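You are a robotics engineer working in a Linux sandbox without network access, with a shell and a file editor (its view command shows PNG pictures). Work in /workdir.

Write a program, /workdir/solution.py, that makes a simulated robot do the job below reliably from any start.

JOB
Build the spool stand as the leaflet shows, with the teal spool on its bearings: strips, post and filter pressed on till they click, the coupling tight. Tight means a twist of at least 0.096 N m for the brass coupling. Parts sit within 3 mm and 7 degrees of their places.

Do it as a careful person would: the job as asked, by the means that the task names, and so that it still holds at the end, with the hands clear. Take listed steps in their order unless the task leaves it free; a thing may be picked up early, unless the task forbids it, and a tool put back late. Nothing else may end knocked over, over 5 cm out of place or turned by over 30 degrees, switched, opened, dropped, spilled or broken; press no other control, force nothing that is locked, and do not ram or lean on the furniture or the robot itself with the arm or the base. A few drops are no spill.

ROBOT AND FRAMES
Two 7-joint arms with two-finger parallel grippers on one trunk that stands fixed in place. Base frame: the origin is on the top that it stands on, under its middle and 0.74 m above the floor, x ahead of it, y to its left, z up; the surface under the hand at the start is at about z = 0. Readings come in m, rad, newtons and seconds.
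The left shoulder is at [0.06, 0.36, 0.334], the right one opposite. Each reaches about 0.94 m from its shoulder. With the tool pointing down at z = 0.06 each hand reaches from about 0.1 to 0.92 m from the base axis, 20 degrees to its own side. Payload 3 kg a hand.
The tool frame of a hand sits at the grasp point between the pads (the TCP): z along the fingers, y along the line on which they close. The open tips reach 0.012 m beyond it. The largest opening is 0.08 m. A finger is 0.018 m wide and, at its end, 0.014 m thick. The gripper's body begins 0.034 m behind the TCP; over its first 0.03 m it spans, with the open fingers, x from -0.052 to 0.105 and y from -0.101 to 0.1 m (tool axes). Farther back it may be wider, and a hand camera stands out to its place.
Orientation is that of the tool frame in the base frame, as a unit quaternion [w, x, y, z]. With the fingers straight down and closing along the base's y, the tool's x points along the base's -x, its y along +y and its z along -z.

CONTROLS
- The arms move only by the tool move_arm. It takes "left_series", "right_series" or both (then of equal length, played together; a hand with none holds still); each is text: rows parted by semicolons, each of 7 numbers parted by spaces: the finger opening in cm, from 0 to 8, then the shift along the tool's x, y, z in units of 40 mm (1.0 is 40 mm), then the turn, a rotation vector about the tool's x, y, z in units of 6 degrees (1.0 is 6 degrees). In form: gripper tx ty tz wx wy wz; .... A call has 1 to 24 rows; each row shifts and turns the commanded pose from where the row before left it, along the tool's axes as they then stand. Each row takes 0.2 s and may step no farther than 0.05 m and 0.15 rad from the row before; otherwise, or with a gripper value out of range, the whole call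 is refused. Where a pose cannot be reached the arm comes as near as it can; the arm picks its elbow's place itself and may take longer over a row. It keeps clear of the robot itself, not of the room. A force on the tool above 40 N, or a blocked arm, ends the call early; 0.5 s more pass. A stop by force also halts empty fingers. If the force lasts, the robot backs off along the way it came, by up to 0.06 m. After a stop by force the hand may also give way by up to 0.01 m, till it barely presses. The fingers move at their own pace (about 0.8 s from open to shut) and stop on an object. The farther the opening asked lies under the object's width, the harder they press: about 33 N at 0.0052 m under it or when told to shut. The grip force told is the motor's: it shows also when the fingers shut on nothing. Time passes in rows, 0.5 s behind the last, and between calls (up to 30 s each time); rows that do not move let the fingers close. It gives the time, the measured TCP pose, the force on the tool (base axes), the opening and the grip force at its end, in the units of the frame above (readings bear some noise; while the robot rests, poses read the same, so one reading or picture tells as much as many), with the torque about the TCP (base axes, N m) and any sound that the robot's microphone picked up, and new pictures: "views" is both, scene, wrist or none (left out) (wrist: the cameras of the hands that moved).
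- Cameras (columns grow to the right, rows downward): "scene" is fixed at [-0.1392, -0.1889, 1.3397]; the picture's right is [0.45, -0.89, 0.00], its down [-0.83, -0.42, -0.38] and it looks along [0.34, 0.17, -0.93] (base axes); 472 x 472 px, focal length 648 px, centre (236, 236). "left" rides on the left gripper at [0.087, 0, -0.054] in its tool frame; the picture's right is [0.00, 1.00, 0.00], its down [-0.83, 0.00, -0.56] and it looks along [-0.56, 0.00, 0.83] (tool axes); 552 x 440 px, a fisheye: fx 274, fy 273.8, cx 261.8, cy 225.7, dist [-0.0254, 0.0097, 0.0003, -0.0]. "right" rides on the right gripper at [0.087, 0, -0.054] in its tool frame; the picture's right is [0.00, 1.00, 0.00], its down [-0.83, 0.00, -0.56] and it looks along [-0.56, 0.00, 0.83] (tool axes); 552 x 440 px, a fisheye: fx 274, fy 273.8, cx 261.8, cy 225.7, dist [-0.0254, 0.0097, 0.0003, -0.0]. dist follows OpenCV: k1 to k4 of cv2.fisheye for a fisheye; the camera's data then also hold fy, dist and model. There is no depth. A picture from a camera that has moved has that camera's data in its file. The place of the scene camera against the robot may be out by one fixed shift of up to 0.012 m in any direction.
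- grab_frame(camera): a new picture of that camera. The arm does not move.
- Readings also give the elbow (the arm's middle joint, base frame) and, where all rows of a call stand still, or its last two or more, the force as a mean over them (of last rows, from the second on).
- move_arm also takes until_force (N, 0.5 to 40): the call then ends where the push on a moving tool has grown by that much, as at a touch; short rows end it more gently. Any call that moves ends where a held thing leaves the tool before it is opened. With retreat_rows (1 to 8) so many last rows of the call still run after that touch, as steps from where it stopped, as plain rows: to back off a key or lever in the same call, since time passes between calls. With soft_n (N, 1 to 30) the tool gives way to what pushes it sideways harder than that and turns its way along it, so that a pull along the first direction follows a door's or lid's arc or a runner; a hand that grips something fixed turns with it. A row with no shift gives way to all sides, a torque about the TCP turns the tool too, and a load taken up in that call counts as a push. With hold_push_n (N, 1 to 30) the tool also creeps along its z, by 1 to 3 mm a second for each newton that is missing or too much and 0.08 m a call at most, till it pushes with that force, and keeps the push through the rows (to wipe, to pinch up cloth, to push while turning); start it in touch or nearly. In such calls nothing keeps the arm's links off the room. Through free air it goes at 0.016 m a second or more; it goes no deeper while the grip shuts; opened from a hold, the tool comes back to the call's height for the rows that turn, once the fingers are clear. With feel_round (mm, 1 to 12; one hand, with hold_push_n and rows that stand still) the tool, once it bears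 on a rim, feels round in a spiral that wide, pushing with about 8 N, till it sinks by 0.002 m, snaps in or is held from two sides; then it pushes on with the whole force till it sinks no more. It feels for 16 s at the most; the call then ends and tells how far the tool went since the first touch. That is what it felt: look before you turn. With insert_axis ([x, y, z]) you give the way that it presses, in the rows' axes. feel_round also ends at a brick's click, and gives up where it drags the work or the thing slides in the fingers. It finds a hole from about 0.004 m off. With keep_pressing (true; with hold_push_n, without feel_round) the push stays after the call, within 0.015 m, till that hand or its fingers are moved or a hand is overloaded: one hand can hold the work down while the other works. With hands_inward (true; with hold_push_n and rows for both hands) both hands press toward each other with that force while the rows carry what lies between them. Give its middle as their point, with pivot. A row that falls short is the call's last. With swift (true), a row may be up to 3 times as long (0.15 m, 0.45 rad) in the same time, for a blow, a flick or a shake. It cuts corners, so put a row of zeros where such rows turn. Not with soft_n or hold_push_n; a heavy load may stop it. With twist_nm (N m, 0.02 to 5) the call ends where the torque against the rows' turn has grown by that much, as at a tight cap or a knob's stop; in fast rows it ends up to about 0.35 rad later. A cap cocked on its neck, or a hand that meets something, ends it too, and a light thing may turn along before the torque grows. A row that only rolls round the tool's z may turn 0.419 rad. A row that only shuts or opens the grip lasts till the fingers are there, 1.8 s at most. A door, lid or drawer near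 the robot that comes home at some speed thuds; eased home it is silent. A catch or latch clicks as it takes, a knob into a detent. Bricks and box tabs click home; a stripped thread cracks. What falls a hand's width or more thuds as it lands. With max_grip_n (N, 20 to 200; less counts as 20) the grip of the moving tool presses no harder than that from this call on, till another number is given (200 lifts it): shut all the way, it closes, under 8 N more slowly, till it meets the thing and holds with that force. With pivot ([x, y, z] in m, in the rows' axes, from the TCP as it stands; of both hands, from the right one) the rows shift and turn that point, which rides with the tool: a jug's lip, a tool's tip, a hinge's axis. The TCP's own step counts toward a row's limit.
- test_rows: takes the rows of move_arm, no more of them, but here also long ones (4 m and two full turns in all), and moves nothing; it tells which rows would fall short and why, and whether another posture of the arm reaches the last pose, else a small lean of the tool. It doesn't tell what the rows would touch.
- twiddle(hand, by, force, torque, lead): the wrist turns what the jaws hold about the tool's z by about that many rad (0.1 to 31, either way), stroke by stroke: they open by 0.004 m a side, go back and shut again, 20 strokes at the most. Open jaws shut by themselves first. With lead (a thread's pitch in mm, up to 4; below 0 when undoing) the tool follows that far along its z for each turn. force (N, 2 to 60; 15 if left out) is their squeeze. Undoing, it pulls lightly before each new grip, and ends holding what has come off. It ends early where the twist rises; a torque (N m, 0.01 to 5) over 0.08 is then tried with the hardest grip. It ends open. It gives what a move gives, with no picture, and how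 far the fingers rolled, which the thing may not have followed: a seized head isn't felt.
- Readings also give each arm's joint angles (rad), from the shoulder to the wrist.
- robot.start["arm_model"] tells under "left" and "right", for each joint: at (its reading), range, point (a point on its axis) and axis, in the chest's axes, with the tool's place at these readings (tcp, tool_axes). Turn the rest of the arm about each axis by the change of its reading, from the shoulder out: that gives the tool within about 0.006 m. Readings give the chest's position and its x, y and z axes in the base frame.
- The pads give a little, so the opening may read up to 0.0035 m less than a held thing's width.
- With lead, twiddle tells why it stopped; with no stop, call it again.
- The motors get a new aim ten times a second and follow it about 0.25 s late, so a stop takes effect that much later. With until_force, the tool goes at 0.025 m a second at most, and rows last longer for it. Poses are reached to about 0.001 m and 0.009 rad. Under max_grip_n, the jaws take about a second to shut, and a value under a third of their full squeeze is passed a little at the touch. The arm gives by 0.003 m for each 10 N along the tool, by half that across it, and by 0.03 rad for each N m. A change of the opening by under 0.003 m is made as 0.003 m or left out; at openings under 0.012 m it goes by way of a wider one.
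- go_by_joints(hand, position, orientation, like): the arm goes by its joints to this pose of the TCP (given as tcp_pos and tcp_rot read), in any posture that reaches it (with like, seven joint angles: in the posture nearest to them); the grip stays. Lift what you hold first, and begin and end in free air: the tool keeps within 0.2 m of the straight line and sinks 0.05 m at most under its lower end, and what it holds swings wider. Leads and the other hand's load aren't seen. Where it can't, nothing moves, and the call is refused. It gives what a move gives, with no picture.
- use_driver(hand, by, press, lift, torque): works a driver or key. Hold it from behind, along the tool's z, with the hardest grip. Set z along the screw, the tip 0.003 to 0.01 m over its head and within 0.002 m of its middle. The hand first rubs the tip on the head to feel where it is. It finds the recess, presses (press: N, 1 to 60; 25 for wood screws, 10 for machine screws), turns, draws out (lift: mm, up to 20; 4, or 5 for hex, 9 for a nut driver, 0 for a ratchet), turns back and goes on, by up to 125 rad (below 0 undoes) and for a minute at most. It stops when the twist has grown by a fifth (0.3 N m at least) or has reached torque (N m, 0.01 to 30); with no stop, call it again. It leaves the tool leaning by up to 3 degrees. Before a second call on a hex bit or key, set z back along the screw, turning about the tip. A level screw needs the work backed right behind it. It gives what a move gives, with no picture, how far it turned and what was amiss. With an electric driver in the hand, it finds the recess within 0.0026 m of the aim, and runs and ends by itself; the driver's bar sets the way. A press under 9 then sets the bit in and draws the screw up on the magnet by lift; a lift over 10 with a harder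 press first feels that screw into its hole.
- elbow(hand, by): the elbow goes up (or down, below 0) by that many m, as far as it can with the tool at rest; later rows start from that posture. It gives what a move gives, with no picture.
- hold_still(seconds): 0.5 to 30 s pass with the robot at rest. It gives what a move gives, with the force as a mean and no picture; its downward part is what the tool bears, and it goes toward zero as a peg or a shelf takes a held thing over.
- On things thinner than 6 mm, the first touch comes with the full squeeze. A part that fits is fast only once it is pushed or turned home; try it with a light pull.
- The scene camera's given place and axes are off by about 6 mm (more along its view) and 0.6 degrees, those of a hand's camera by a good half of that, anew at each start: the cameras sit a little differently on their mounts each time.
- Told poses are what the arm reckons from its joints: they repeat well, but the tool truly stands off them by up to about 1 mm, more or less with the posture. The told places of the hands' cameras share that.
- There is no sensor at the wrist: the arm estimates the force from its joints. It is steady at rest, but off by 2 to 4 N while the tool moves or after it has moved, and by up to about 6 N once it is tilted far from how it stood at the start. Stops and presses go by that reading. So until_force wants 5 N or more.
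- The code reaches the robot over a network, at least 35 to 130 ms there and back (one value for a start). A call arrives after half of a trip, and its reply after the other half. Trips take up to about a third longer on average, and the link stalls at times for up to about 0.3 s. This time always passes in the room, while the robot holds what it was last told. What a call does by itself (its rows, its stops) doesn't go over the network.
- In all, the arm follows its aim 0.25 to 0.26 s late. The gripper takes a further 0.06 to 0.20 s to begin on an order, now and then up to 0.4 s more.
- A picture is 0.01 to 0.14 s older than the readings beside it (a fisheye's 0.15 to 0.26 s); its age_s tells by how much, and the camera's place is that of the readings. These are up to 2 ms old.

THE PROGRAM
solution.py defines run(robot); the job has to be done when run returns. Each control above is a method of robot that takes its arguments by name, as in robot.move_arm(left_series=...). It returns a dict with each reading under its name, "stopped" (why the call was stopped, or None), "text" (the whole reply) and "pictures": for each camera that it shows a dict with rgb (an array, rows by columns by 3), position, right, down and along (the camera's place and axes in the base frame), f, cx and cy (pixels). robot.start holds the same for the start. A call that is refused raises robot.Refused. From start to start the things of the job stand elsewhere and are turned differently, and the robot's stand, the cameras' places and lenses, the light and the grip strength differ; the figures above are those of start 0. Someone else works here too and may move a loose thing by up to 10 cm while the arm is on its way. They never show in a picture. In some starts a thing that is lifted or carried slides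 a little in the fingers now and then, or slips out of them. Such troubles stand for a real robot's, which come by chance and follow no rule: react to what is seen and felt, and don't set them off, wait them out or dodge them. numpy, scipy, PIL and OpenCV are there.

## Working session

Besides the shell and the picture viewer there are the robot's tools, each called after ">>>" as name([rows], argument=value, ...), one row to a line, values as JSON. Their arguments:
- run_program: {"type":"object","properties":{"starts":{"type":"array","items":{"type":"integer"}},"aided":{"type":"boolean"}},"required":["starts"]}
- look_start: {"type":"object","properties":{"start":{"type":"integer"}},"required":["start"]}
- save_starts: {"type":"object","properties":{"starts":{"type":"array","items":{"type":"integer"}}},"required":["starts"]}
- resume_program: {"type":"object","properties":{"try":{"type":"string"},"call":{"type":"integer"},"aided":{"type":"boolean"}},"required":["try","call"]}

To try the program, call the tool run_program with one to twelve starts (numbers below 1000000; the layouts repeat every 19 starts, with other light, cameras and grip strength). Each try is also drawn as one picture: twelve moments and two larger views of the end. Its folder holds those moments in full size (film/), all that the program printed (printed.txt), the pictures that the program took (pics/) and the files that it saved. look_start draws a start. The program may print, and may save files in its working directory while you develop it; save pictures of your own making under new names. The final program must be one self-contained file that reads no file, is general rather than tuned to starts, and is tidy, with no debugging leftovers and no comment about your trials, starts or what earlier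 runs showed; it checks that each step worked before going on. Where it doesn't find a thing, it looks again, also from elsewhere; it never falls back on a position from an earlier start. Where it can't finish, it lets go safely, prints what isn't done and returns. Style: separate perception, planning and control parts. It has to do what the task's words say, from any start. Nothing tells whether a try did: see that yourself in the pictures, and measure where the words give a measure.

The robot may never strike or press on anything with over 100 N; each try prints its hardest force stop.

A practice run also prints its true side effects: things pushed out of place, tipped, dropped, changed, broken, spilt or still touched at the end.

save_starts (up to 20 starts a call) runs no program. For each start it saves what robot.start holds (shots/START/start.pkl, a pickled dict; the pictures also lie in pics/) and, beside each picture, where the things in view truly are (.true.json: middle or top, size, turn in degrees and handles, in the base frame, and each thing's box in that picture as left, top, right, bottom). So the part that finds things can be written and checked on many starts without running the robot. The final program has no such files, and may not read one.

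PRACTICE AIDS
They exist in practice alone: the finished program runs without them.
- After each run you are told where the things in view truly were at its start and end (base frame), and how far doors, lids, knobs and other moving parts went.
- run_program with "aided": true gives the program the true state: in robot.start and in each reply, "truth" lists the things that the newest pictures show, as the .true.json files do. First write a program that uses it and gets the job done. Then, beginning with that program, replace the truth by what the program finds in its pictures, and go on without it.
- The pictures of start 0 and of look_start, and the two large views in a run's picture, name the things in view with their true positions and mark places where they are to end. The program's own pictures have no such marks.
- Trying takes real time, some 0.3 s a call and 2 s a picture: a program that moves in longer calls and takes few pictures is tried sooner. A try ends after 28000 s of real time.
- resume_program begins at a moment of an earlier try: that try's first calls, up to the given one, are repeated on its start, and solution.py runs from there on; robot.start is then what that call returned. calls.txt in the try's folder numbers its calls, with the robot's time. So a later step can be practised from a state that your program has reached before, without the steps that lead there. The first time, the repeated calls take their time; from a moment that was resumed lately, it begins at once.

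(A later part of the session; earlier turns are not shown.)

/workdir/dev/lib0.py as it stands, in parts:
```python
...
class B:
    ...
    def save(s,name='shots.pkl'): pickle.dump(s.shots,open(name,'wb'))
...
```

```bash
cd /workdir; python3 - <<'E'
from PIL import Image
import glob,json,numpy as np
fs=sorted(glob.glob('runs/081_start28/pics/*.png'),key=lambda f:int(f.split('/')[-1].split('_')[0]))
sel=[]
for f in fs:
    j=json.load(open(f[:-3]+'json'))
    if 'scene' in f: continue
    p=np.array(j['position']); d=np.array([0.135,0.34,0.04])-p; c=d@np.array(j['along'])/np.linalg.norm(d)
    if c>0.9 and np.linalg.norm(d)<0.3: sel.append((p[2],f,p.round(2)))
sel.sort(key=lambda s:s[0]); print(len(sel)); pick=[sel[i] for i in (0,len(sel)//5,2*len(sel)//5)]; print(pick)
ims=[Image.open(s[1]).convert('RGB') for s in pick]
o=Image.new('RGB',(552*3,440))
for i,m in enumerate(ims): o.paste(m,(552*i,0))
o.save('tmp/a.png')
E
```

```text
7
[(np.float64(0.1397), 'runs/081_start28/pics/693_right.png', array([0.28, 0.25, 0.14])), (np.float64(0.1782), 'runs/081_start28/pics/1154_right.png', array([0.33, 0.27, 0.18])), (np.float64(0.1784), 'runs/081_start28/pics/1074_right.png', array([0.3 , 0.23, 0.18]))]
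```

View /workdir/tmp/a.png

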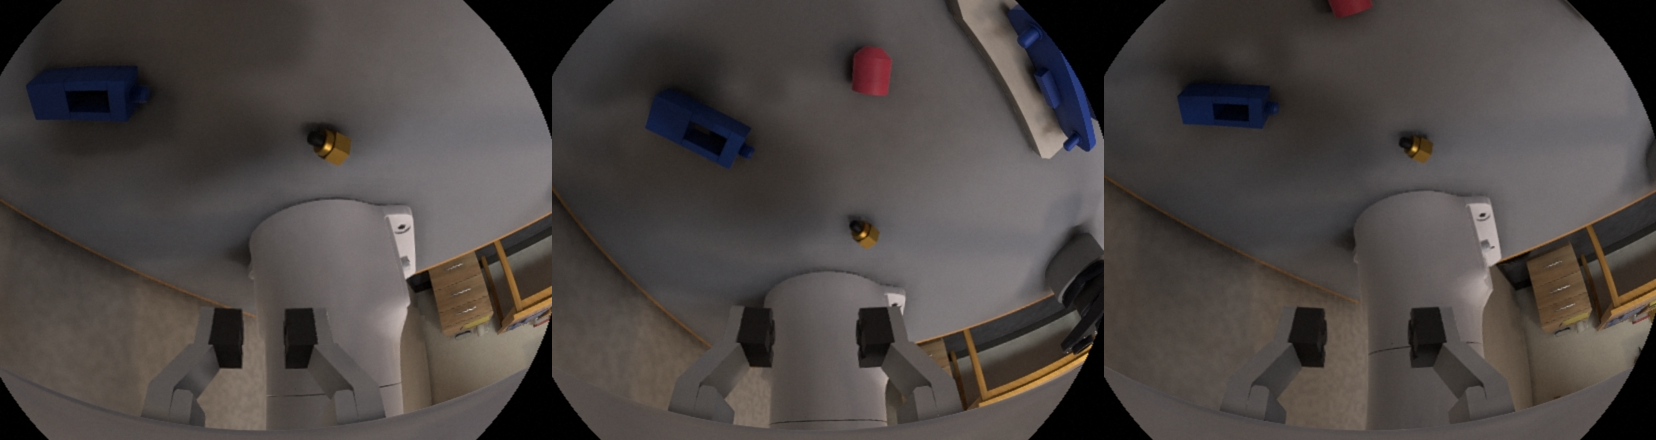

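```bash
cd /workdir; wc -l dev/src/*; cat dev/src/50_plans.py
```

```text
   172 dev/src/00_head.py
    27 dev/src/10_hand.py
    87 dev/src/15_shapes.py
    73 dev/src/16_kit.py
   281 dev/src/20_fit.py
   159 dev/src/25_find.py
   265 dev/src/30_cell.py
   461 dev/src/40_kin.py
   159 dev/src/45_grasps.py
   437 dev/src/50_plans.py
   128 dev/src/60_arm.py
    92 dev/src/65_crew.py
    86 dev/src/68_survey.py
   275 dev/src/70_skills.py
   293 dev/src/75_fitting.py
    90 dev/src/80_task.py
  3085 total
# ======================================================================================
# Planning: picking up, handing over and fitting
# ======================================================================================

PICK_HEIGHT = 0.065
HANDOVER_RUN = 0.055
PINCH_RUN = 0.045
PINCH_OPENING = 0.041


class Pick:
    """A way to come down on a part: the grasp is meant for the part turned by the symmetry."""

    def __init__(self, side, grasp, symmetry, line):
        self.side, self.grasp, self.symmetry, self.line, self.cost = side, grasp, symmetry, line, line.cost + grasp.risk


class Fitting:
    """A way to bring a part to its seat, turned by the spin; where the other hand helps, with its line and its (frame, pinch)."""

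    def __init__(self, cost, side, hold, spin, line, helping=None, pinch=None):
        self.cost, self.side, self.hold, self.spin, self.line = cost, side, hold, spin, line
        self.helping, self.pinch = helping, pinch


def cheapest(plans):
    return min((plan for plan in plans if plan), key=lambda plan: plan.cost, default=None)


def plan_pick(cell, kinematics, side, part, grasp, pose=None):
    """The easiest way to come down on the part, where it is or at that pose, with this grasp; or None."""
    clearance = Clearance(kinematics[side], grasp.opening, cell.obstacles([part]))
    plans = []
    for symmetry in HANDLING[part.name].symmetries:
        tool = (part.pose() if pose is None else pose) @ symmetry @ grasp.pose
        line = (tool @ turn(y=-grasp.tilt * DEG))[2, 2] < -0.88 and plan_line(clearance, [shift(z=PICK_HEIGHT) @ tool, tool])
        plans.append(line and Pick(side, grasp, symmetry, line))
    return cheapest(plans)


def all_picks(cell, kinematics, part, pose=None):
    handling = HANDLING[part.name]
    grasps = handling.holds + handling.picks + handling.spares
    return filter(None, (plan_pick(cell, kinematics, side, part, grasp, pose) for grasp in grasps for side in SIDES))


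def helping_lines(cell, kinematics, side, places):
    """The lines on which this hand can come to pinch frames at these ends, each with its frame and its grasp."""
    lines = {}
    for frame, end in places:
        for pinch in pinches(end):
            tool = frame.pose() @ pinch.pose
            clearance = Clearance(kinematics[side], pinch.opening, cell.obstacles(cell.rails()))
            for line in plan_lines(clearance, [tool @ shift(z=-PINCH_RUN), tool], tries=4, variety=0.4):
                lines[line] = frame, pinch
    return lines


def fitting_ways(seat, hold, in_part):
    """The tool poses with which a part can be fitted, for each symmetry that leaves the hand above it."""
    if seat.name == "strip":
        held = [seat.at(offset) @ pitched(hold) @ in_part for offset in seat.way]
        yield pitched(hold), held + [seat.carrier.pose() @ over_strip(hold, height, 16) for height in (27, -3)]
        return
    for symmetry in HANDLING[seat.name].symmetries:
        tools = [seat.at(offset) @ symmetry @ in_part for offset in seat.way]
        if (seat.at() @ symmetry @ hold.pose)[2, 2] < -0.75:
            yield symmetry, tools + [tools[-1] @ turn(z=STROKE)] * (seat.name == "coupling")


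def plan_fittings(cell, kinematics, seat, side, holds, part=None):
    """For each of the holds, the easiest way for this hand to fit a part. If the part is given, it is already in the hand."""
    fittings, helpers = [], {}
    for hold in holds:
        ways = fitting_ways(seat, hold, inverse(part.place.pose) if part else hold.pose)
        if seat.name == "strip":
            clearance = Clearance(kinematics[side], PINCH_OPENING, cell.obstacles(cell.rails()))
            places = ((seat.carrier, -strip_end(hold)),)
        else:
            clearance = Clearance(kinematics[side], hold.opening, cell.obstacles([cell.fitted.get(seat.step)]))
            places = tuple((cell.fitted["frame", s], -s) for s in (1, -1) if seat.name == "coupling")
        if not places:
            lines = [(symmetry, plan_line(clearance, tools), 2 * (1 + tools[0][2, 2])) for symmetry, tools in ways]
            fittings.append(cheapest(line and Fitting(line.cost + slant, side, hold, symmetry, line) for symmetry, line, slant in lines))
            continue
        lines = {line: symmetry for symmetry, tools in ways for line in plan_lines(clearance, tools, tries=4, variety=0.4)}
        if lines and places not in helpers:
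            helpers[places] = helping_lines(cell, kinematics, OTHER[side], places)
        both = lines and plan_together(list(lines), list(helpers[places]))
        if both:
            cost, line, helping = both
            fittings.append(Fitting(cost, side, hold, lines[line], line, helping, helpers[places][helping]))
    return sorted((fitting for fitting in fittings if fitting), key=lambda fitting: fitting.cost)


def all_fittings(cell, kinematics, seat):
    return [fitting for side in SIDES for fitting in plan_fittings(cell, kinematics, seat, side, HANDLING[seat.name].holds)]


def tightness(room):
    return 40 * max(0.025 - room, 0)


def plan_transfers(cell, kinematics, part, fittings, pose=None):
    """The ways to pick the part up for one of the fittings, as (cost, pick, fitting), the best first."""
    picks, plans = {}, []
    for fitting in fittings:
        ways = [(fitting.side, fitting.hold, 0.025)]
        ways += [(OTHER[fitting.side], grasp, room_between(grasp, fitting.hold)) for grasp in HANDLING[part.name].picks]
        for side, grasp, room in ways:
            if room and (side, grasp) not in picks:
                picks[side, grasp] = plan_pick(cell, kinematics, side, part, grasp, pose)
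            if room and picks[side, grasp]:
                plans.append((picks[side, grasp].cost + fitting.cost + tightness(room), picks[side, grasp], fitting))
    return sorted(plans, key=lambda plan: plan[0])


def plan_handover(cell, route, part, hold, wanted=12):
    """The route on to where the other hand is about to take a held part with that hold: low, and over bare table if possible."""
    giver, taker, clearances, rng = part.carrier, OTHER[part.carrier], route.clearances, route.rng
    air, things, found = clearances[giver].air, cell.obstacles(table=Boxes()), []
    middle = np.clip((0.35, 0.02, 0.2), air[0] + 0.08, air[1] - 0.08)
    for attempt in range(6000):
        place = middle + rng.normal(size=3) * (0.06, 0.09, 0.03) * (1 + attempt / 2000)
        pose = pose_of(Rotation.random(rng=rng).as_matrix(), place) @ shift(*-part.shape.middle)
        tools = {giver: pose @ inverse(part.place.pose), taker: pose @ hold.pose}
        if max(tool[2, 2] for tool in tools.values()) > attempt / 12000 - 0.3 or tools["left"][1, 2] > tools["right"][1, 2]:
            continue
        if (place != np.clip(place, *air)).any() or not all(len(clearances[s].kinematics.postures(tools[s], 0.3)) for s in SIDES):
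            continue
        away = {side: tool @ shift(z=-HANDOVER_RUN) for side, tool in tools.items()}
        giving = plan_line(clearances[giver], [away[giver], tools[giver]], tries=2)
        taking = giving and plan_line(clearances[taker].beside(clearances[giver], giving.last, True), [away[taker], tools[taker]], tries=2)
        if taking:
            cluttered = max(0.08 - things.distances(place[None] * (1, 1, 0)).min(), 0)
            cost = giving.cost + taking.cost + 5 * place[2] + 10 * cluttered + 2 * apart(route.tool(giver), tools[giver])[0]
            found.append((cost, (giver, giving.last, (0, 0, 0)), (taker, taking.first, -0.08 * tools[taker][:3, 2])))
        if len(found) >= wanted:
            break
    return first_of(route.gathered(*goals) for _, *goals in sorted(found, key=lambda plan: plan[0])[:4])


def viewpoints(target, distances, slants):
    """Tool poses whose camera has the target well in sight, from these distances and angles off the vertical."""
    for yaw, distance, slant, low in itertools.product(np.arange(18) * 20 * DEG, distances, slants, (-15, 0, 15)):
        tilt = 34 + low - slant
        tool = turn(z=yaw) @ DOWN @ turn(y=tilt * DEG)
        if -28 <= tilt <= 40:
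            yield shift(*target - apply(tool @ LENS @ turn(x=-low * DEG), (0, 0, distance))) @ tool


def plan_looks(clearance, tools, penalty, near):
    """Postures for those of the tool poses that can be reached, the easiest and least penalised first."""
    tools = np.array(list(tools))
    options = []
    for tool in tools[clearance.of_hand(tools) > 10 * MM]:
        postures = clearance.kinematics.postures(tool, 0.15)[:40:4]
        if len(postures):
            costs = penalty(tool) + clearance.kinematics.strain(postures) + 0.3 * np.linalg.norm(postures - near, axis=1)
            options.append((costs.min(), postures[np.argsort(costs)]))
    for _, postures in sorted(options, key=lambda option: option[0]):
        yield from postures[(clearance.of(postures) > (0.01, 0.025)).all(1)][:1]


def plan_watch(cell, route, fitting, seat):
    """The route on to where one hand is about to fit a part while the other sees the seat from another side."""
    def penalty(view):
        eye = (view @ LENS)[:3, 3]
        return 3 * abs(unit(eye - target) @ own) + 12 * np.linalg.norm(eye - target) + 5 * blinds.hide(eye, points).mean()

    line, shape, other = fitting.line, KINDS[seat.name].shape, OTHER[fitting.side]
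    target, points = apply(seat.at(), shape.middle), apply(seat.at(), shape.points[::max(1, len(shape.points) // 12)])
    tool = line.clearance.kinematics.tool(line.last)
    own = unit((tool @ LENS)[:3, 3] - target)
    blinds = sum((part.boxes() for part in cell.standing()), (PALM + WRIST).moved(tool))
    clearance = route.clearance(other, [line.first, *line.postures[::-3]])
    postures = plan_looks(clearance, viewpoints(target, (0.15, 0.19, 0.23, 0.28, 0.34, 0.4), (45, 55, 65)), penalty, route.joints[other])
    return first_of(route.gathered((fitting.side, line.first), (other, posture)) for posture in itertools.islice(postures, 0, 6, 3))


def plan_help(route, fitting):
    """The route on to where the helping hand is about to pinch its frame."""
    side, first = OTHER[fitting.side], fitting.helping.first
    return route.to(side, first, -0.04 * route.clearances[side].kinematics.tool(first)[:3, 2], make_way=False)


def plan_standby(route, fitting):
    """The route on to where one hand is about to fit a part and the other stands by, with a free way on to help."""
    line, other = fitting.line, OTHER[fitting.side]
    for above in (0.06, 0.06, 0.02, 0, 0):
        clearance = route.clearance(other, plan_run(route.clearances[fitting.side], line.first, (0, 0, above)) + list(line.postures[::3]))
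        posture = plan_escape(clearance, fitting.helping.first, route.rng, 0.035)[-1]
        gathered = clearance.of(posture).min() > 0 and route.gathered((fitting.side, line.first), (other, posture, (0, 0, 0)))
        if gathered and plan_help(gathered.through(fitting.side, line.postures[:len(line.postures) // 2]), fitting):
            return gathered
    return None


# ======================================================================================
# Planning: moving things on the table
# ======================================================================================

WORKPLACE = np.array([0.32, 0.08])      # where both arms work best
AT_EASE = 2.5                           # the cost up to which a fitting is easy
NUDGE_OPENING = 0.005
SMALL = 0.025                           # the radius up to which a part counts as small
SLANTS = ((0, 0), (-20, 5), (-20, 0), (-26, 5), (-26, 0), (25, 5), (25, 0), (40, 5), (50, 5))       # tilts in degrees, with depths in mm

# The parts that serve as rakes, each with the places where its flank ends (in mm) and the directions in which it runs from there.
RAKES = {"post": ((0 * Z, Z), (POST_TOP * Z, -Z)), "strip": ((-48 * X, X), (48 * X, -X))}
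AWKWARD = 6.0                           # the cost from which a part is better laid elsewhere first


def free_places(cell, part, attitude, keep_off=Boxes(), middle=WORKPLACE):
    """Poses in which the part would lie in this attitude on a free piece of table, those near the middle first."""
    things, rest = cell.obstacles([part], Boxes()) + keep_off, part.kind.resting(attitude)
    spots = np.array(list(itertools.product(np.arange(0.2, 0.52, 0.03), np.arange(-0.18, cell.left_edge - 0.1, 0.03))))
    for spot in spots[np.argsort(np.linalg.norm(spots - middle, axis=1))]:
        for spin in spins(8):
            pose = shift(*spot) @ spin @ rest
            if part.shape.boxes.moved(pose).gaps(things).min() > 0.025:
                yield pose


def plan_put_downs(cell, kinematics, side, part, grasp, pose, near):
    """Up to two lines on which a hand that is near these joints can lay the part at the pose."""
    tool, clearance = pose @ grasp.pose, Clearance(kinematics[side], grasp.opening, cell.obstacles([part]))
    return itertools.islice(plan_lines(clearance, [shift(z=PICK_HEIGHT) @ tool, tool], near, variety=0.4), 2)


def swept(shape, start, goal):
    return sum((shape.boxes.moved(pose) for pose in between(start, goal, 0.015, 0.12)), Boxes())


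def plan_slide(kinematics, things, part, goal, riders=()):
    """The easiest pick whose line goes on to slide the part, with those that ride on it, over the table to the goal; or None.

    A grasp that grips the part is preferred to one that only presses on it.
    """
    handling, plans = HANDLING[part.name], []
    for grasp, side, symmetry in itertools.product(handling.slides, SIDES, handling.symmetries):
        start, end = part.pose() @ symmetry @ grasp.pose, goal @ symmetry @ grasp.pose
        clearance = Clearance(kinematics[side], grasp.opening, things)
        wanted = grasp.width or not any(plan.grasp.width for plan in plans)
        free = wanted and all(clearance.among(rider.boxes()).of_hand(start[None]) > 0 for rider in riders)
        line = free and plan_line(clearance, [shift(z=PICK_HEIGHT) @ start, start, end])
        plans += [Pick(side, grasp, symmetry, line)] if line else []
    return cheapest(plans)


def plan_shifting(cell, kinematics, part, cost_at, keep_off=Boxes(), wanted=5):
    """A way to bring the part elsewhere, to a pose whose cost_at is low: (cost, pick, such poses with the best first), or None."""
    handling, start = HANDLING[part.name], part.pose()
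    picks = sorted(all_picks(cell, kinematics, part), key=lambda pick: pick.cost)[:8]
    things, plans = cell.obstacles([part], Boxes()), []

    def lift_to(pose):
        for pick in picks:
            for line in plan_put_downs(cell, kinematics, pick.side, part, pick.grasp.settled, pose @ pick.symmetry, pick.line.first):
                return pick.cost + line.cost, pick
        return None

    def slide_to(pose):
        pick = plan_slide(kinematics, things + TABLE, part, pose)
        return pick and (pick.cost + 10 * apart(start, pose)[0], pick)

    for pose in itertools.islice(free_places(cell, part, pose_of(start[:3, :3]), keep_off, WORKPLACE if picks else start[:2, 3]), 400):
        if picks or handling.slides and apart(start, pose)[1] < 1.6 and swept(part.shape, start, pose).gaps(things).min() > 3 * MM:
            cost = cost_at(pose)
            way = np.isfinite(cost) and (lift_to if picks else slide_to)(pose)
            plans += [(cost + way[0], way[1], pose)] if way else []
        if len(plans) >= wanted:
            break
    plans.sort(key=lambda plan: plan[0])
    return (*plans[0][:2], [pose for *_, pose in plans]) if plans else None


def ways_out(cell, kinematics, part):
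    """Shifts that take a part clear of the other things without driving it into them; first those after which it can be picked up.

    Drawn along its axis, a part that stands on its edge falls flat, and a round one does not roll.
    """
    things, boxes, middle, ways = cell.obstacles([part], kinematics["left"].feet.grown(0.045)), part.boxes(), part.middle(), []
    flat = shift(*middle[:2]) @ part.kind.resting(pose_of(part.pose()[:3, :3]))
    for spin, length in itertools.product(spins(16), (0.03, 0.05, 0.08, 0.12)):
        way = length * spin[:3, 0]
        gaps = [boxes.moved(shift(*share * way)).gaps(things).min() for share in np.linspace(0, 1, 9)]
        if min(gaps) > min(gaps[0], 0) - 2 * MM:
            room = min(part.shape.boxes.moved(shift(*way) @ flat).gaps(things).min(), 0.035)
            remote, axial = max(np.linalg.norm((middle + way)[:2] - WORKPLACE), 0.15), abs(spin[:3, 0] @ part.pose()[:3, 2])
            stuck = part.spread is not LEANING and not any(all_picks(cell, kinematics, part, shift(*way) @ flat))
            ways.append((stuck + length - 4 * room + 2 * remote - 0.1 * axial, way))
    return [way for _, way in sorted(ways, key=lambda one: one[0])]


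class Touch:
    """How the fingers meet a part that they are to draw along: round it, or shut and on top of it."""

    def __init__(self, cost, pose, opening=NUDGE_OPENING):
        self.cost, self.pose, self.opening, self.grips = cost, pose, opening, opening > NUDGE_OPENING


def rough_grips(part):
    """Touches with the fingers round a small part, whichever way it lies between them."""
    corners, core = apply(part.pose(), part.shape.corners) / MM, apply(part.pose(), part.shape.core) / MM
    for spin, (tilt, depth) in itertools.product(spins(24), SLANTS) if part.shape.radius < SMALL else ():
        tip = (*core[:2] + depth * np.sign(tilt) * spin[:2, 0], corners[:, 2].min() + 2)
        grasp = Grasp(tip, -Z, spin[:3, 0], 2 * np.abs((corners - core) @ spin[:3, 1]).max(), tilt)
        yield Touch(abs(tilt) / 30 - depth / 5, grasp.pose, grasp.opening)


def presses(part):
    """Touches with the shut finger tips on top of the part's main piece; they cost the more, the more they slant or stand off."""
    for along in (0, 4, -4):
        core = part.shape.core + along * MM * Z
        above = apply(part.pose(), core) + 0.1 * Z
        depth = 0.1 * part.shape.hits(apply(inverse(part.pose()), above), core[None]).min()
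        for spin, tilt, inset in itertools.product(spins(24), (0, -20, -30, -38, 25, 50, 60), (0, 3)) if depth < 0.11 else ():
            tool = shift(*above - depth * Z) @ spin @ DOWN @ turn(y=tilt * DEG) @ shift((9 - inset) * MM * np.sign(tilt), 0, -TIP)
            yield Touch(abs(tilt) / 30 + (abs(along) + inset) / 4, tool)


def way_onto(tool):
    """The poses by which the fingers come onto a part: along themselves, and the last bit straight down."""
    return [shift(z=0.015) @ tool @ shift(z=-0.05), shift(z=0.015) @ tool, tool]


def plan_pull(cell, kinematics, part, ways, touches, off_feet):
    """How to pull a part one of the ways with one of the touches: (side, line, touch, way), or None."""
    things = cell.obstacles([part], TABLE.moved(shift(z=-2.5 * MM)))
    lines = ((touch, side, plan_line(Clearance(kinematics[side], touch.opening, things, off_feet=off_feet), way_onto(touch.pose), tries=2))
             for touch in sorted(touches, key=lambda touch: touch.cost) for side in SIDES)
    options = sorted(itertools.islice((option for option in lines if option[2]), 60), key=lambda option: option[0].cost + option[2].cost)
    for way, (touch, side, onto) in itertools.product(ways, options[:12]):
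        line = plan_line(onto.clearance, way_onto(touch.pose) + [shift(*way) @ touch.pose])
        if line:
            return side, line, touch, way
    return None


def rake_poses(rake, part, way, overlap):
    """Poses just over the table in which the rake's flank stands across the way behind the part, and ends that far past its core."""
    ahead, lying, core = unit(way), rake.pose(), apply(part.pose(), part.shape.core)
    for (end, flank), along in itertools.product(RAKES[rake.name], (np.cross(Z, ahead), np.cross(ahead, Z))):
        x, y, z = lying[:3, :3] @ flank
        turned = turn(z=np.arctan2(along[1], along[0]) - np.arctan2(y, x)) @ shift(*-apply(lying, end * MM)) @ lying
        corners = apply(turned, rake.shape.corners)
        behind = ((apply(part.pose(), part.shape.corners) - core) @ ahead).min() - (corners @ ahead).max() - 3 * MM
        if abs(z) < 0.05:
            yield shift(*(core + behind * ahead - overlap * along)[:2], 3 * MM - corners[:, 2].min()) @ turned


def plan_raking(cell, kinematics, part, ways):
    """How to push a small part one of the ways with a long one, where no finger gets at it: (rake, pick, line, pose, way), or None."""
    def plans(rake, way, overlap):
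        things = cell.obstacles([part, rake], kinematics["left"].feet)
        for pose in rake_poses(rake, part, way, overlap):
            for pick in picks[rake] if swept(rake.shape, pose, shift(*way) @ pose).gaps(things).min() > 3 * MM else ():
                tool = pose @ pick.symmetry @ pick.grasp.pose
                first = shift(*0.03 * unit(tool[:2, 3] - part.middle()[:2]), PICK_HEIGHT) @ tool
                clearance = Clearance(kinematics[pick.side], pick.grasp.width, cell.obstacles([rake]), off_feet=FOOT_MARGIN)
                line = plan_line(clearance, [first, shift(z=0.03) @ tool, tool, shift(*way) @ tool], pick.line.first, 2)
                if line:
                    yield rake, pick, line, pose @ pick.symmetry, way

    rakes = cell.lying(*RAKES) if part.shape.radius < SMALL else []
    picks = {rake: [pick for pick in all_picks(cell, kinematics, rake) if pick.grasp is pick.grasp.settled] for rake in rakes}
    return first_of(min(plans(rake, way, overlap), key=lambda plan: plan[1].cost + plan[2].cost, default=None)
                    for way, overlap, rake in itertools.product(ways, (0.016, 0.01, 0.007), rakes))


def plan_clearings(cell, kinematics, seat):
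    """The loose parts that keep the hands from the seat, each with a way to shift it if there is one."""
    loose = cell.movables()
    fitting = cheapest(all_fittings(cell.with_parts([part for part in cell.parts if part not in loose]), kinematics, seat))
    for part in loose if fitting else ():
        def cost_at(pose):
            boxes, lines = part.shape.boxes.moved(pose).grown(5 * MM), filter(None, (fitting.line, fitting.helping))
            return np.inf if any(line.clearance.among(boxes).of(line.postures).min() < 0 for line in lines) else 0

        if cost_at(part.pose()):
            yield part, plan_shifting(cell, kinematics, part, cost_at)


def plan_drag(cell, kinematics, wanted=8):
    """If the base is badly placed for the work, where to drag it: (pick, pose, the parts in the way), or None."""
    def unease(pose):
        return sum(max(cost - AT_EASE, 0) + 0.2 * cost for cost in rehearse(cell, kinematics, pose))

    @functools.cache
    def in_the_way(index):
        """The loose parts that the base meets on its way to that goal; None if it meets anything else."""
        if BASE.boxes.moved(goals[index]).gaps(fixed).min() < 0.015:
            return None
        way = swept(BASE, start, goals[index])
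        return [part for part in loose if way.gaps(part.boxes()).min() < 5 * MM] if way.gaps(fixed).min() > 3 * MM else None

    base, start, loose, riders = cell.base, cell.base.pose(), cell.movables(), list(cell.fitted.values())
    fixed = cell.obstacles([base, *loose, *riders], Boxes())
    grid = itertools.product(np.arange(0.26, 0.47, 0.02), np.arange(-0.04, max(start[1, 3] + 0.05, 0.2), 0.02), np.arange(-90, 91, 15))
    goals = [shift(x, y) @ turn(z=yaw * DEG + yaw_of(start)) for x, y, yaw in grid]
    efforts = np.array([np.dot(apart(start, goal), (3, 0.3)) for goal in goals])
    order = np.argsort(efforts + [8 * np.linalg.norm(goal[:2, 3] - WORKPLACE) for goal in goals])
    best, plan, tried = unease(start), None, []
    for allowed in (0, 1, 2, 3):
        for index in order:
            if best < AT_EASE + 1.5 * allowed or len(tried) >= wanted * (allowed + 1):
                break
            goal, parts = goals[index], in_the_way(index)
            if parts is None or len(parts) != allowed or any(np.dot(apart(goal, other), (1, 0.07)) < 0.03 for other in tried):
                continue
            pick = plan_slide(kinematics, cell.obstacles([base, *parts, *riders]), base, goal, riders)
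            if pick:
                tried.append(goal)
                cost = unease(goal) + efforts[index] + 0.2 * pick.cost + 1.5 * allowed + (not pick.grasp.width)
                if cost < best:
                    best, plan = cost, (pick, goal, parts)
    return plan


def stages(cell, base_pose):
    """For each step that is still to do, the stand as it will be by then with the base at that pose, and the step's seat."""
    model = cell.with_parts([Part(KINDS["base"], base_pose)] + cell.lying("spool"))
    for step in STEPS:
        seat = seat_of(model, step)
        if step not in cell.done:
            yield model, seat
        model = model.with_parts(model.parts + [Part(KINDS[seat.name], UPRIGHT)])
        model.seat(model.parts[-1], seat)


def rehearse(cell, kinematics, base_pose):
    """For the steps that are still to do, what the easiest fitting would cost with the base at that pose."""
    for model, seat in stages(cell, base_pose):
        yield min((fitting.cost for fitting in all_fittings(model, kinematics, seat)), default=50)
```

```bash
cd /workdir; cat dev/src/70_skills.py
```

```text
# ======================================================================================
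# Control: picking up, handing over and moving things on the table
# ======================================================================================

def grip(arm, part, grasp):
    """Shuts the fingers on the part and checks its width."""
    arm.set_grip(0)
    if not grasp.width - 5 * MM < arm.opening < max(grasp.width + 2 * MM, grasp.opening - 6 * MM):
        raise Trouble(f"the {arm.side} hand shut to {arm.opening / MM:.1f} mm on the {part.name}")


def come_down(crew, part, pick):
    """Brings the open fingers round the part, led by the hand's camera; gives the arm."""
    arm, grasp = crew.arms[pick.side], pick.grasp
    part.hand_to(None, part.pose() @ pick.symmetry, *part.spread)
    crew.cell.hints = [part.middle()]
    arm.set_grip(grasp.opening)
    crew.travel(pick.side, pick.line)
    for height in (PICK_HEIGHT, 0.025):
        arm.way_out = [shift(z=PICK_HEIGHT) @ part.pose() @ grasp.pose]
        arm.reach(shift(z=height) @ part.pose() @ grasp.pose)
        views = crew.sight([pick.side], [part], pick.side)
        if part.name in ("strip", "post", "coupling", "filter") and height == PICK_HEIGHT and turn_round(views, part, crew.cell.parts):
            raise Trouble(f"the {part.name} lies the other way round")
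        goal = part.pose() @ grasp.pose
        if pick.line.clearance.of_hand(np.array([shift(z=0.025) @ goal, goal])).min() < -2.5 * MM:
            raise Trouble(f"the {part.name} has come too near to something else")
    arm.reach(shift(z=0.025) @ goal, goal, step=0.005, until_force=10)
    return arm


def pick_up(crew, part, pick):
    arm = come_down(crew, part, pick)
    grip(arm, part, pick.grasp)
    part.grasp, part.origin, part.spread = pick.grasp.settled, (pick, part.pose()), LYING
    part.hand_to(pick.side, inverse(part.grasp.pose), *GRIPPED)
    arm.leave()
    crew.sight([pick.side], [part], pick.side)


def lay(crew, part, poses):
    """Lays a part that is held as it was picked up on the table, at the first of the poses that the hand gets to."""
    arm = crew.arms[part.carrier]
    lines = ((pose, line) for pose in poses for line in plan_put_downs(crew.cell, crew.kinematics, arm.side, part, part.grasp, pose, arm.joints))
    for pose, line in itertools.islice(lines, 8):
        route = crew.route().to(arm.side, line.first, then=line.postures)
        if route:
            break
    else:
        raise Trouble(f"there is no way to put the {part.name} down")
    goal = pose @ part.grasp.pose
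    crew.go(route)
    arm.way_out = [shift(z=PICK_HEIGHT) @ goal]
    arm.reach(shift(z=0.02) @ goal)
    arm.line(goal, step=0.004, until_force=6)
    arm.set_grip(part.grasp.opening)
    part.hand_to(None, pose, *LYING)
    crew.cell.hints = [part.middle()]
    arm.leave()
    crew.sight([arm.side], [part], arm.side)


def slide(crew, part, pick, goal):
    """Moves a part over the table: gripped, or else under the pressure of the finger tips."""
    arm, grasp = come_down(crew, part, pick), pick.grasp
    if grasp.width:
        grip(arm, part, grasp)
    pressure = shift(z=0 if grasp.width else -2.5 * MM)
    goal = shift(z=part.pose()[2, 3] - goal[2, 3]) @ goal @ pick.symmetry
    arm.line(pressure @ arm.aim, pressure @ goal @ grasp.pose, step=0.006)
    part.hand_to(None, inverse(pressure) @ arm.aim @ inverse(grasp.pose), *LYING)
    arm.set_grip(grasp.opening)
    arm.way_out = [shift(z=PICK_HEIGHT) @ arm.aim]
    arm.leave()
    crew.sight([pick.side], [part], pick.side)


def pull(crew, side, line, touch, way):
    """Pulls what is between or under the finger tips along the way, or till they slip off it."""
    arm, crew.cell.hints = crew.arms[side], [touch.pose[:3, 3]]
    arm.set_grip(touch.opening)
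    crew.travel(side, line)
    arm.way_out = [arm.aim]
    arm.reach(way_onto(touch.pose)[1])
    if touch.grips:
        arm.reach(touch.pose, step=0.003, until_force=8)
        arm.set_grip(0, 20)
        arm.advance(way, step=0.004)
        arm.set_grip(touch.opening)
    else:
        arm.line(shift(z=-0.01) @ touch.pose, step=0.003, until_force=6)
        level, strokes = arm.pose[2, 3], round(np.linalg.norm(way) / 0.01)
        for stroke in [0 * way] + [way / strokes] * strokes:
            poses = [shift(*share * stroke) @ arm.aim for share in (0.25, 0.5, 0.75, 1)]
            arm.play(poses, hold_push_n=7, insert_axis=(-touch.pose[2, :3]).tolist())
            if arm.pose[2, 3] < level - 6 * MM:
                break
    arm.way_out = way_onto(arm.aim)[1::-1]
    arm.leave()


def rake_out(crew, rake, pick, line, pose, way):
    """Picks up the rake and pushes it from that pose along the way."""
    pick_up(crew, rake, pick)
    arm, tool = crew.arms[pick.side], pose @ inverse(rake.place.pose)
    crew.travel(pick.side, line)
    arm.way_out, crew.cell.hints = [shift(z=0.03) @ tool, arm.aim], [pose[:3, 3]]
    arm.reach(arm.way_out[0])
    arm.reach(tool, step=0.004, until_force=8)
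    arm.advance(way, step=0.005, until_force=10)
    arm.way_out = [shift(z=PICK_HEIGHT) @ arm.aim]
    arm.leave()


def nudge(crew, part):
    """Brings a part that cannot be picked up to a freer place, and looks how it has come to lie there."""
    cell, kinematics, start = crew.cell, crew.kinematics, part.middle()
    task = cell, kinematics, part, ways_out(cell, kinematics, part)
    means = [(pull, lambda: plan_pull(*task, rough_grips(part), FOOT_MARGIN)), (rake_out, lambda: plan_raking(*task))]
    for act, planner in means[::(-1) ** crew.troubles] + [(pull, lambda: plan_pull(*task, presses(part), ARM_MARGIN))]:
        plan = planner()
        if plan:
            break
    else:
        raise Trouble(f"no hand can get at the {part.name}")
    act(crew, *plan)
    part.hand_to(None, shift(*plan[-1]) @ part.pose(), *LEANING)
    empty_hands(crew)
    cell.hints = [start]
    cell.lose(part, part.middle())
    review(crew)
    if any(np.linalg.norm(other.middle() - start) < 8 * MM for other in cell.lying(part.name)):
        raise Trouble(f"the {part.name} has not come along")


def move_aside(crew, part, shifting):
    """Brings a part elsewhere as planned; without a plan, nudges it."""
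    if not shifting:
        return nudge(crew, part)
    _, pick, poses = shifting
    if pick.grasp in HANDLING[part.name].slides:
        return slide(crew, part, pick, poses[0])
    pick_up(crew, part, pick)
    lay(crew, part, [pose @ pick.symmetry for pose in poses])


def hand_over(crew, part, grasp):
    """Passes a part to the other hand, which takes it with that grasp."""
    giver, taker = crew.arms[part.carrier], crew.arms[OTHER[part.carrier]]
    taker.set_grip(grasp.opening)
    crew.go(first_of(plan_handover(crew.cell, crew.route(), part, grasp) for _ in range(3)))
    taker.way_out = [taker.aim]
    for distance in (HANDOVER_RUN, 0.028):
        taker.reach(part.pose(crew.tools()) @ grasp.pose @ shift(z=-distance))
        views = crew.sight(SIDES, [part.doubt(*GRIPPED)], taker.side)
        if not room_between(part.grasp, grasp, inverse(part.place.pose), slack=1.5 * MM):
            raise Trouble(f"the {part.name} has slid too far for the other hand")
    goal = part.pose(views[0].tools) @ grasp.pose
    taker.reach(goal @ shift(z=-0.028), goal, step=0.005, until_force=10)
    grip(taker, part, grasp)
    opening, part.grasp = part.grasp.opening + 4 * MM, grasp
    part.hand_to(taker.side, inverse(grasp.pose), *GRIPPED)
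    giver.way_out, taker.way_out = [giver.aim @ shift(z=-HANDOVER_RUN)], []
    giver.set_grip(opening)
    giver.leave()
    crew.sight(SIDES, [part], taker.side)


def put_back(crew, part):
    """Lays a part where it was taken from, or else on a free place near by."""
    cell, (pick, origin) = crew.cell, part.origin
    if part.carrier != pick.side:
        hand_over(crew, part, pick.grasp.settled)
    vacant = all(part.shape.boxes.moved(origin).gaps(other.boxes()).min() > 2 * MM for other in cell.standing())
    elsewhere = free_places(cell, part, pose_of(origin[:3, :3]), middle=origin[:2, 3])
    lay(crew, part, itertools.chain([origin] * vacant, itertools.islice(elsewhere, 200)))


def empty_hands(crew):
    if crew.cell.carried():
        put_back(crew, crew.cell.carried())


def place_base(crew):
    """If both arms cannot work well at the base where it lies, slides it to where they can."""
    cell = crew.cell
    plan = plan_drag(cell, crew.kinematics)
    if plan and cell.carried():
        empty_hands(crew)
        plan = plan_drag(cell, crew.kinematics)
    if plan:
        pick, goal, in_the_way = plan
        for part in in_the_way:
            shifting = plan_shifting(cell, crew.kinematics, part, lambda pose: 0, swept(BASE, cell.base.pose(), goal))
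            if not shifting:
                raise Trouble(f"the {part.name} is in the base's way")
            move_aside(crew, part, shifting)
        slide(crew, cell.base, pick, goal)
        if apart(cell.base.pose(), goal)[0] > 12 * MM:
            raise Trouble("the base has not come to its place")
    cell.workplace = cell.base.pose()


def free_small_parts(crew):
    """Moves those of the last parts that the hands could hardly get at once the stand has grown beside them."""
    cell, kinematics = crew.cell, crew.kinematics
    for model, seat in stages(cell, cell.base.pose()):
        for _ in range(3 * (seat.name in ("post", "coupling", "filter"))):
            def cost_at(pose):
                return 0 if any(itertools.islice(all_picks(model, kinematics, part, pose), 2, None)) else np.inf

            part = next(iter(cell.lying(seat.name)), None)
            if not part or not cost_at(part.pose()):
                break
            empty_hands(crew)
            move_aside(crew, part, plan_shifting(cell, kinematics, part, cost_at))


def make_room(crew, seat):
    """No hand gets to the seat: moves aside what lies in the way, or else has the base placed anew."""
    for part, shifting in plan_clearings(crew.cell, crew.kinematics, seat):
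        if shifting or part.middle()[2] > BASE_TOP * MM or crew.troubles:
            return move_aside(crew, part, shifting)
    crew.cell.workplace = None
    raise Trouble(f"there is no way to the {seat.name}'s place")


def take(crew, seat):
    """Picks up a part for the seat; if none lies well for that, brings one to a better place."""
    cell, kinematics, parts = crew.cell, crew.kinematics, crew.cell.lying(seat.name)
    if not parts:
        raise Trouble(f"no {seat.name} is to be found")
    fittings = all_fittings(cell, kinematics, seat)
    if not fittings:
        return make_room(crew, seat)
    plans = [(cost, pick, part) for part in parts for cost, pick, _ in plan_transfers(cell, kinematics, part, fittings)]
    cost, pick, part = min(plans, key=lambda plan: plan[0], default=(np.inf, None, None))
    for other in parts if cost > AWKWARD else ():
        def cost_at(pose):
            return min([plan[0] for plan in plan_transfers(cell, kinematics, other, fittings, pose)], default=np.inf)

        shifting = plan_shifting(cell, kinematics, other, cost_at)
        if shifting and shifting[0] + 1 < cost:
            return move_aside(crew, other, shifting)
    if pick and not (part.spread is LEANING and crew.troubles % 3 == 2):
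        return pick_up(crew, part, pick)
    part = part or parts[crew.troubles % len(parts)]
    if part in cell.stands:
        raise Trouble(f"no hand can get at the {seat.name}")
    nudge(crew, part)


def fetch(crew, seat):
    """Gets a part for the seat into a hand that can fit it; gives the part and the fitting."""
    cell, handling = crew.cell, HANDLING[seat.name]
    for _ in range(10):
        part = cell.carried()
        if not part:
            take(crew, seat)
            if cell.next_step() != seat.step or seat.step in cell.fitted or seat.carrier not in cell.parts:
                raise Trouble("the stand has changed")
            continue
        tool = inverse(part.place.pose)
        if part.grasp in handling.holds and np.all(np.less(apart(tool, part.grasp.pose), (5 * MM, 15 * DEG))):
            for fitting in plan_fittings(cell, crew.kinematics, seat, part.carrier, [part.grasp], part):
                return part, fitting
        rooms = {hold: room_between(part.grasp, hold, tool) for hold in handling.holds if part.grasp in handling.picks}
        fittings = plan_fittings(cell, crew.kinematics, seat, OTHER[part.carrier], [hold for hold in rooms if rooms[hold]])
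        if fittings:
            hand_over(crew, part, min(fittings, key=lambda way: way.cost + tightness(rooms[way.hold])).hold)
        else:
            put_back(crew, part)
    raise Trouble(f"no hand gets a good hold on the {seat.name}")
```

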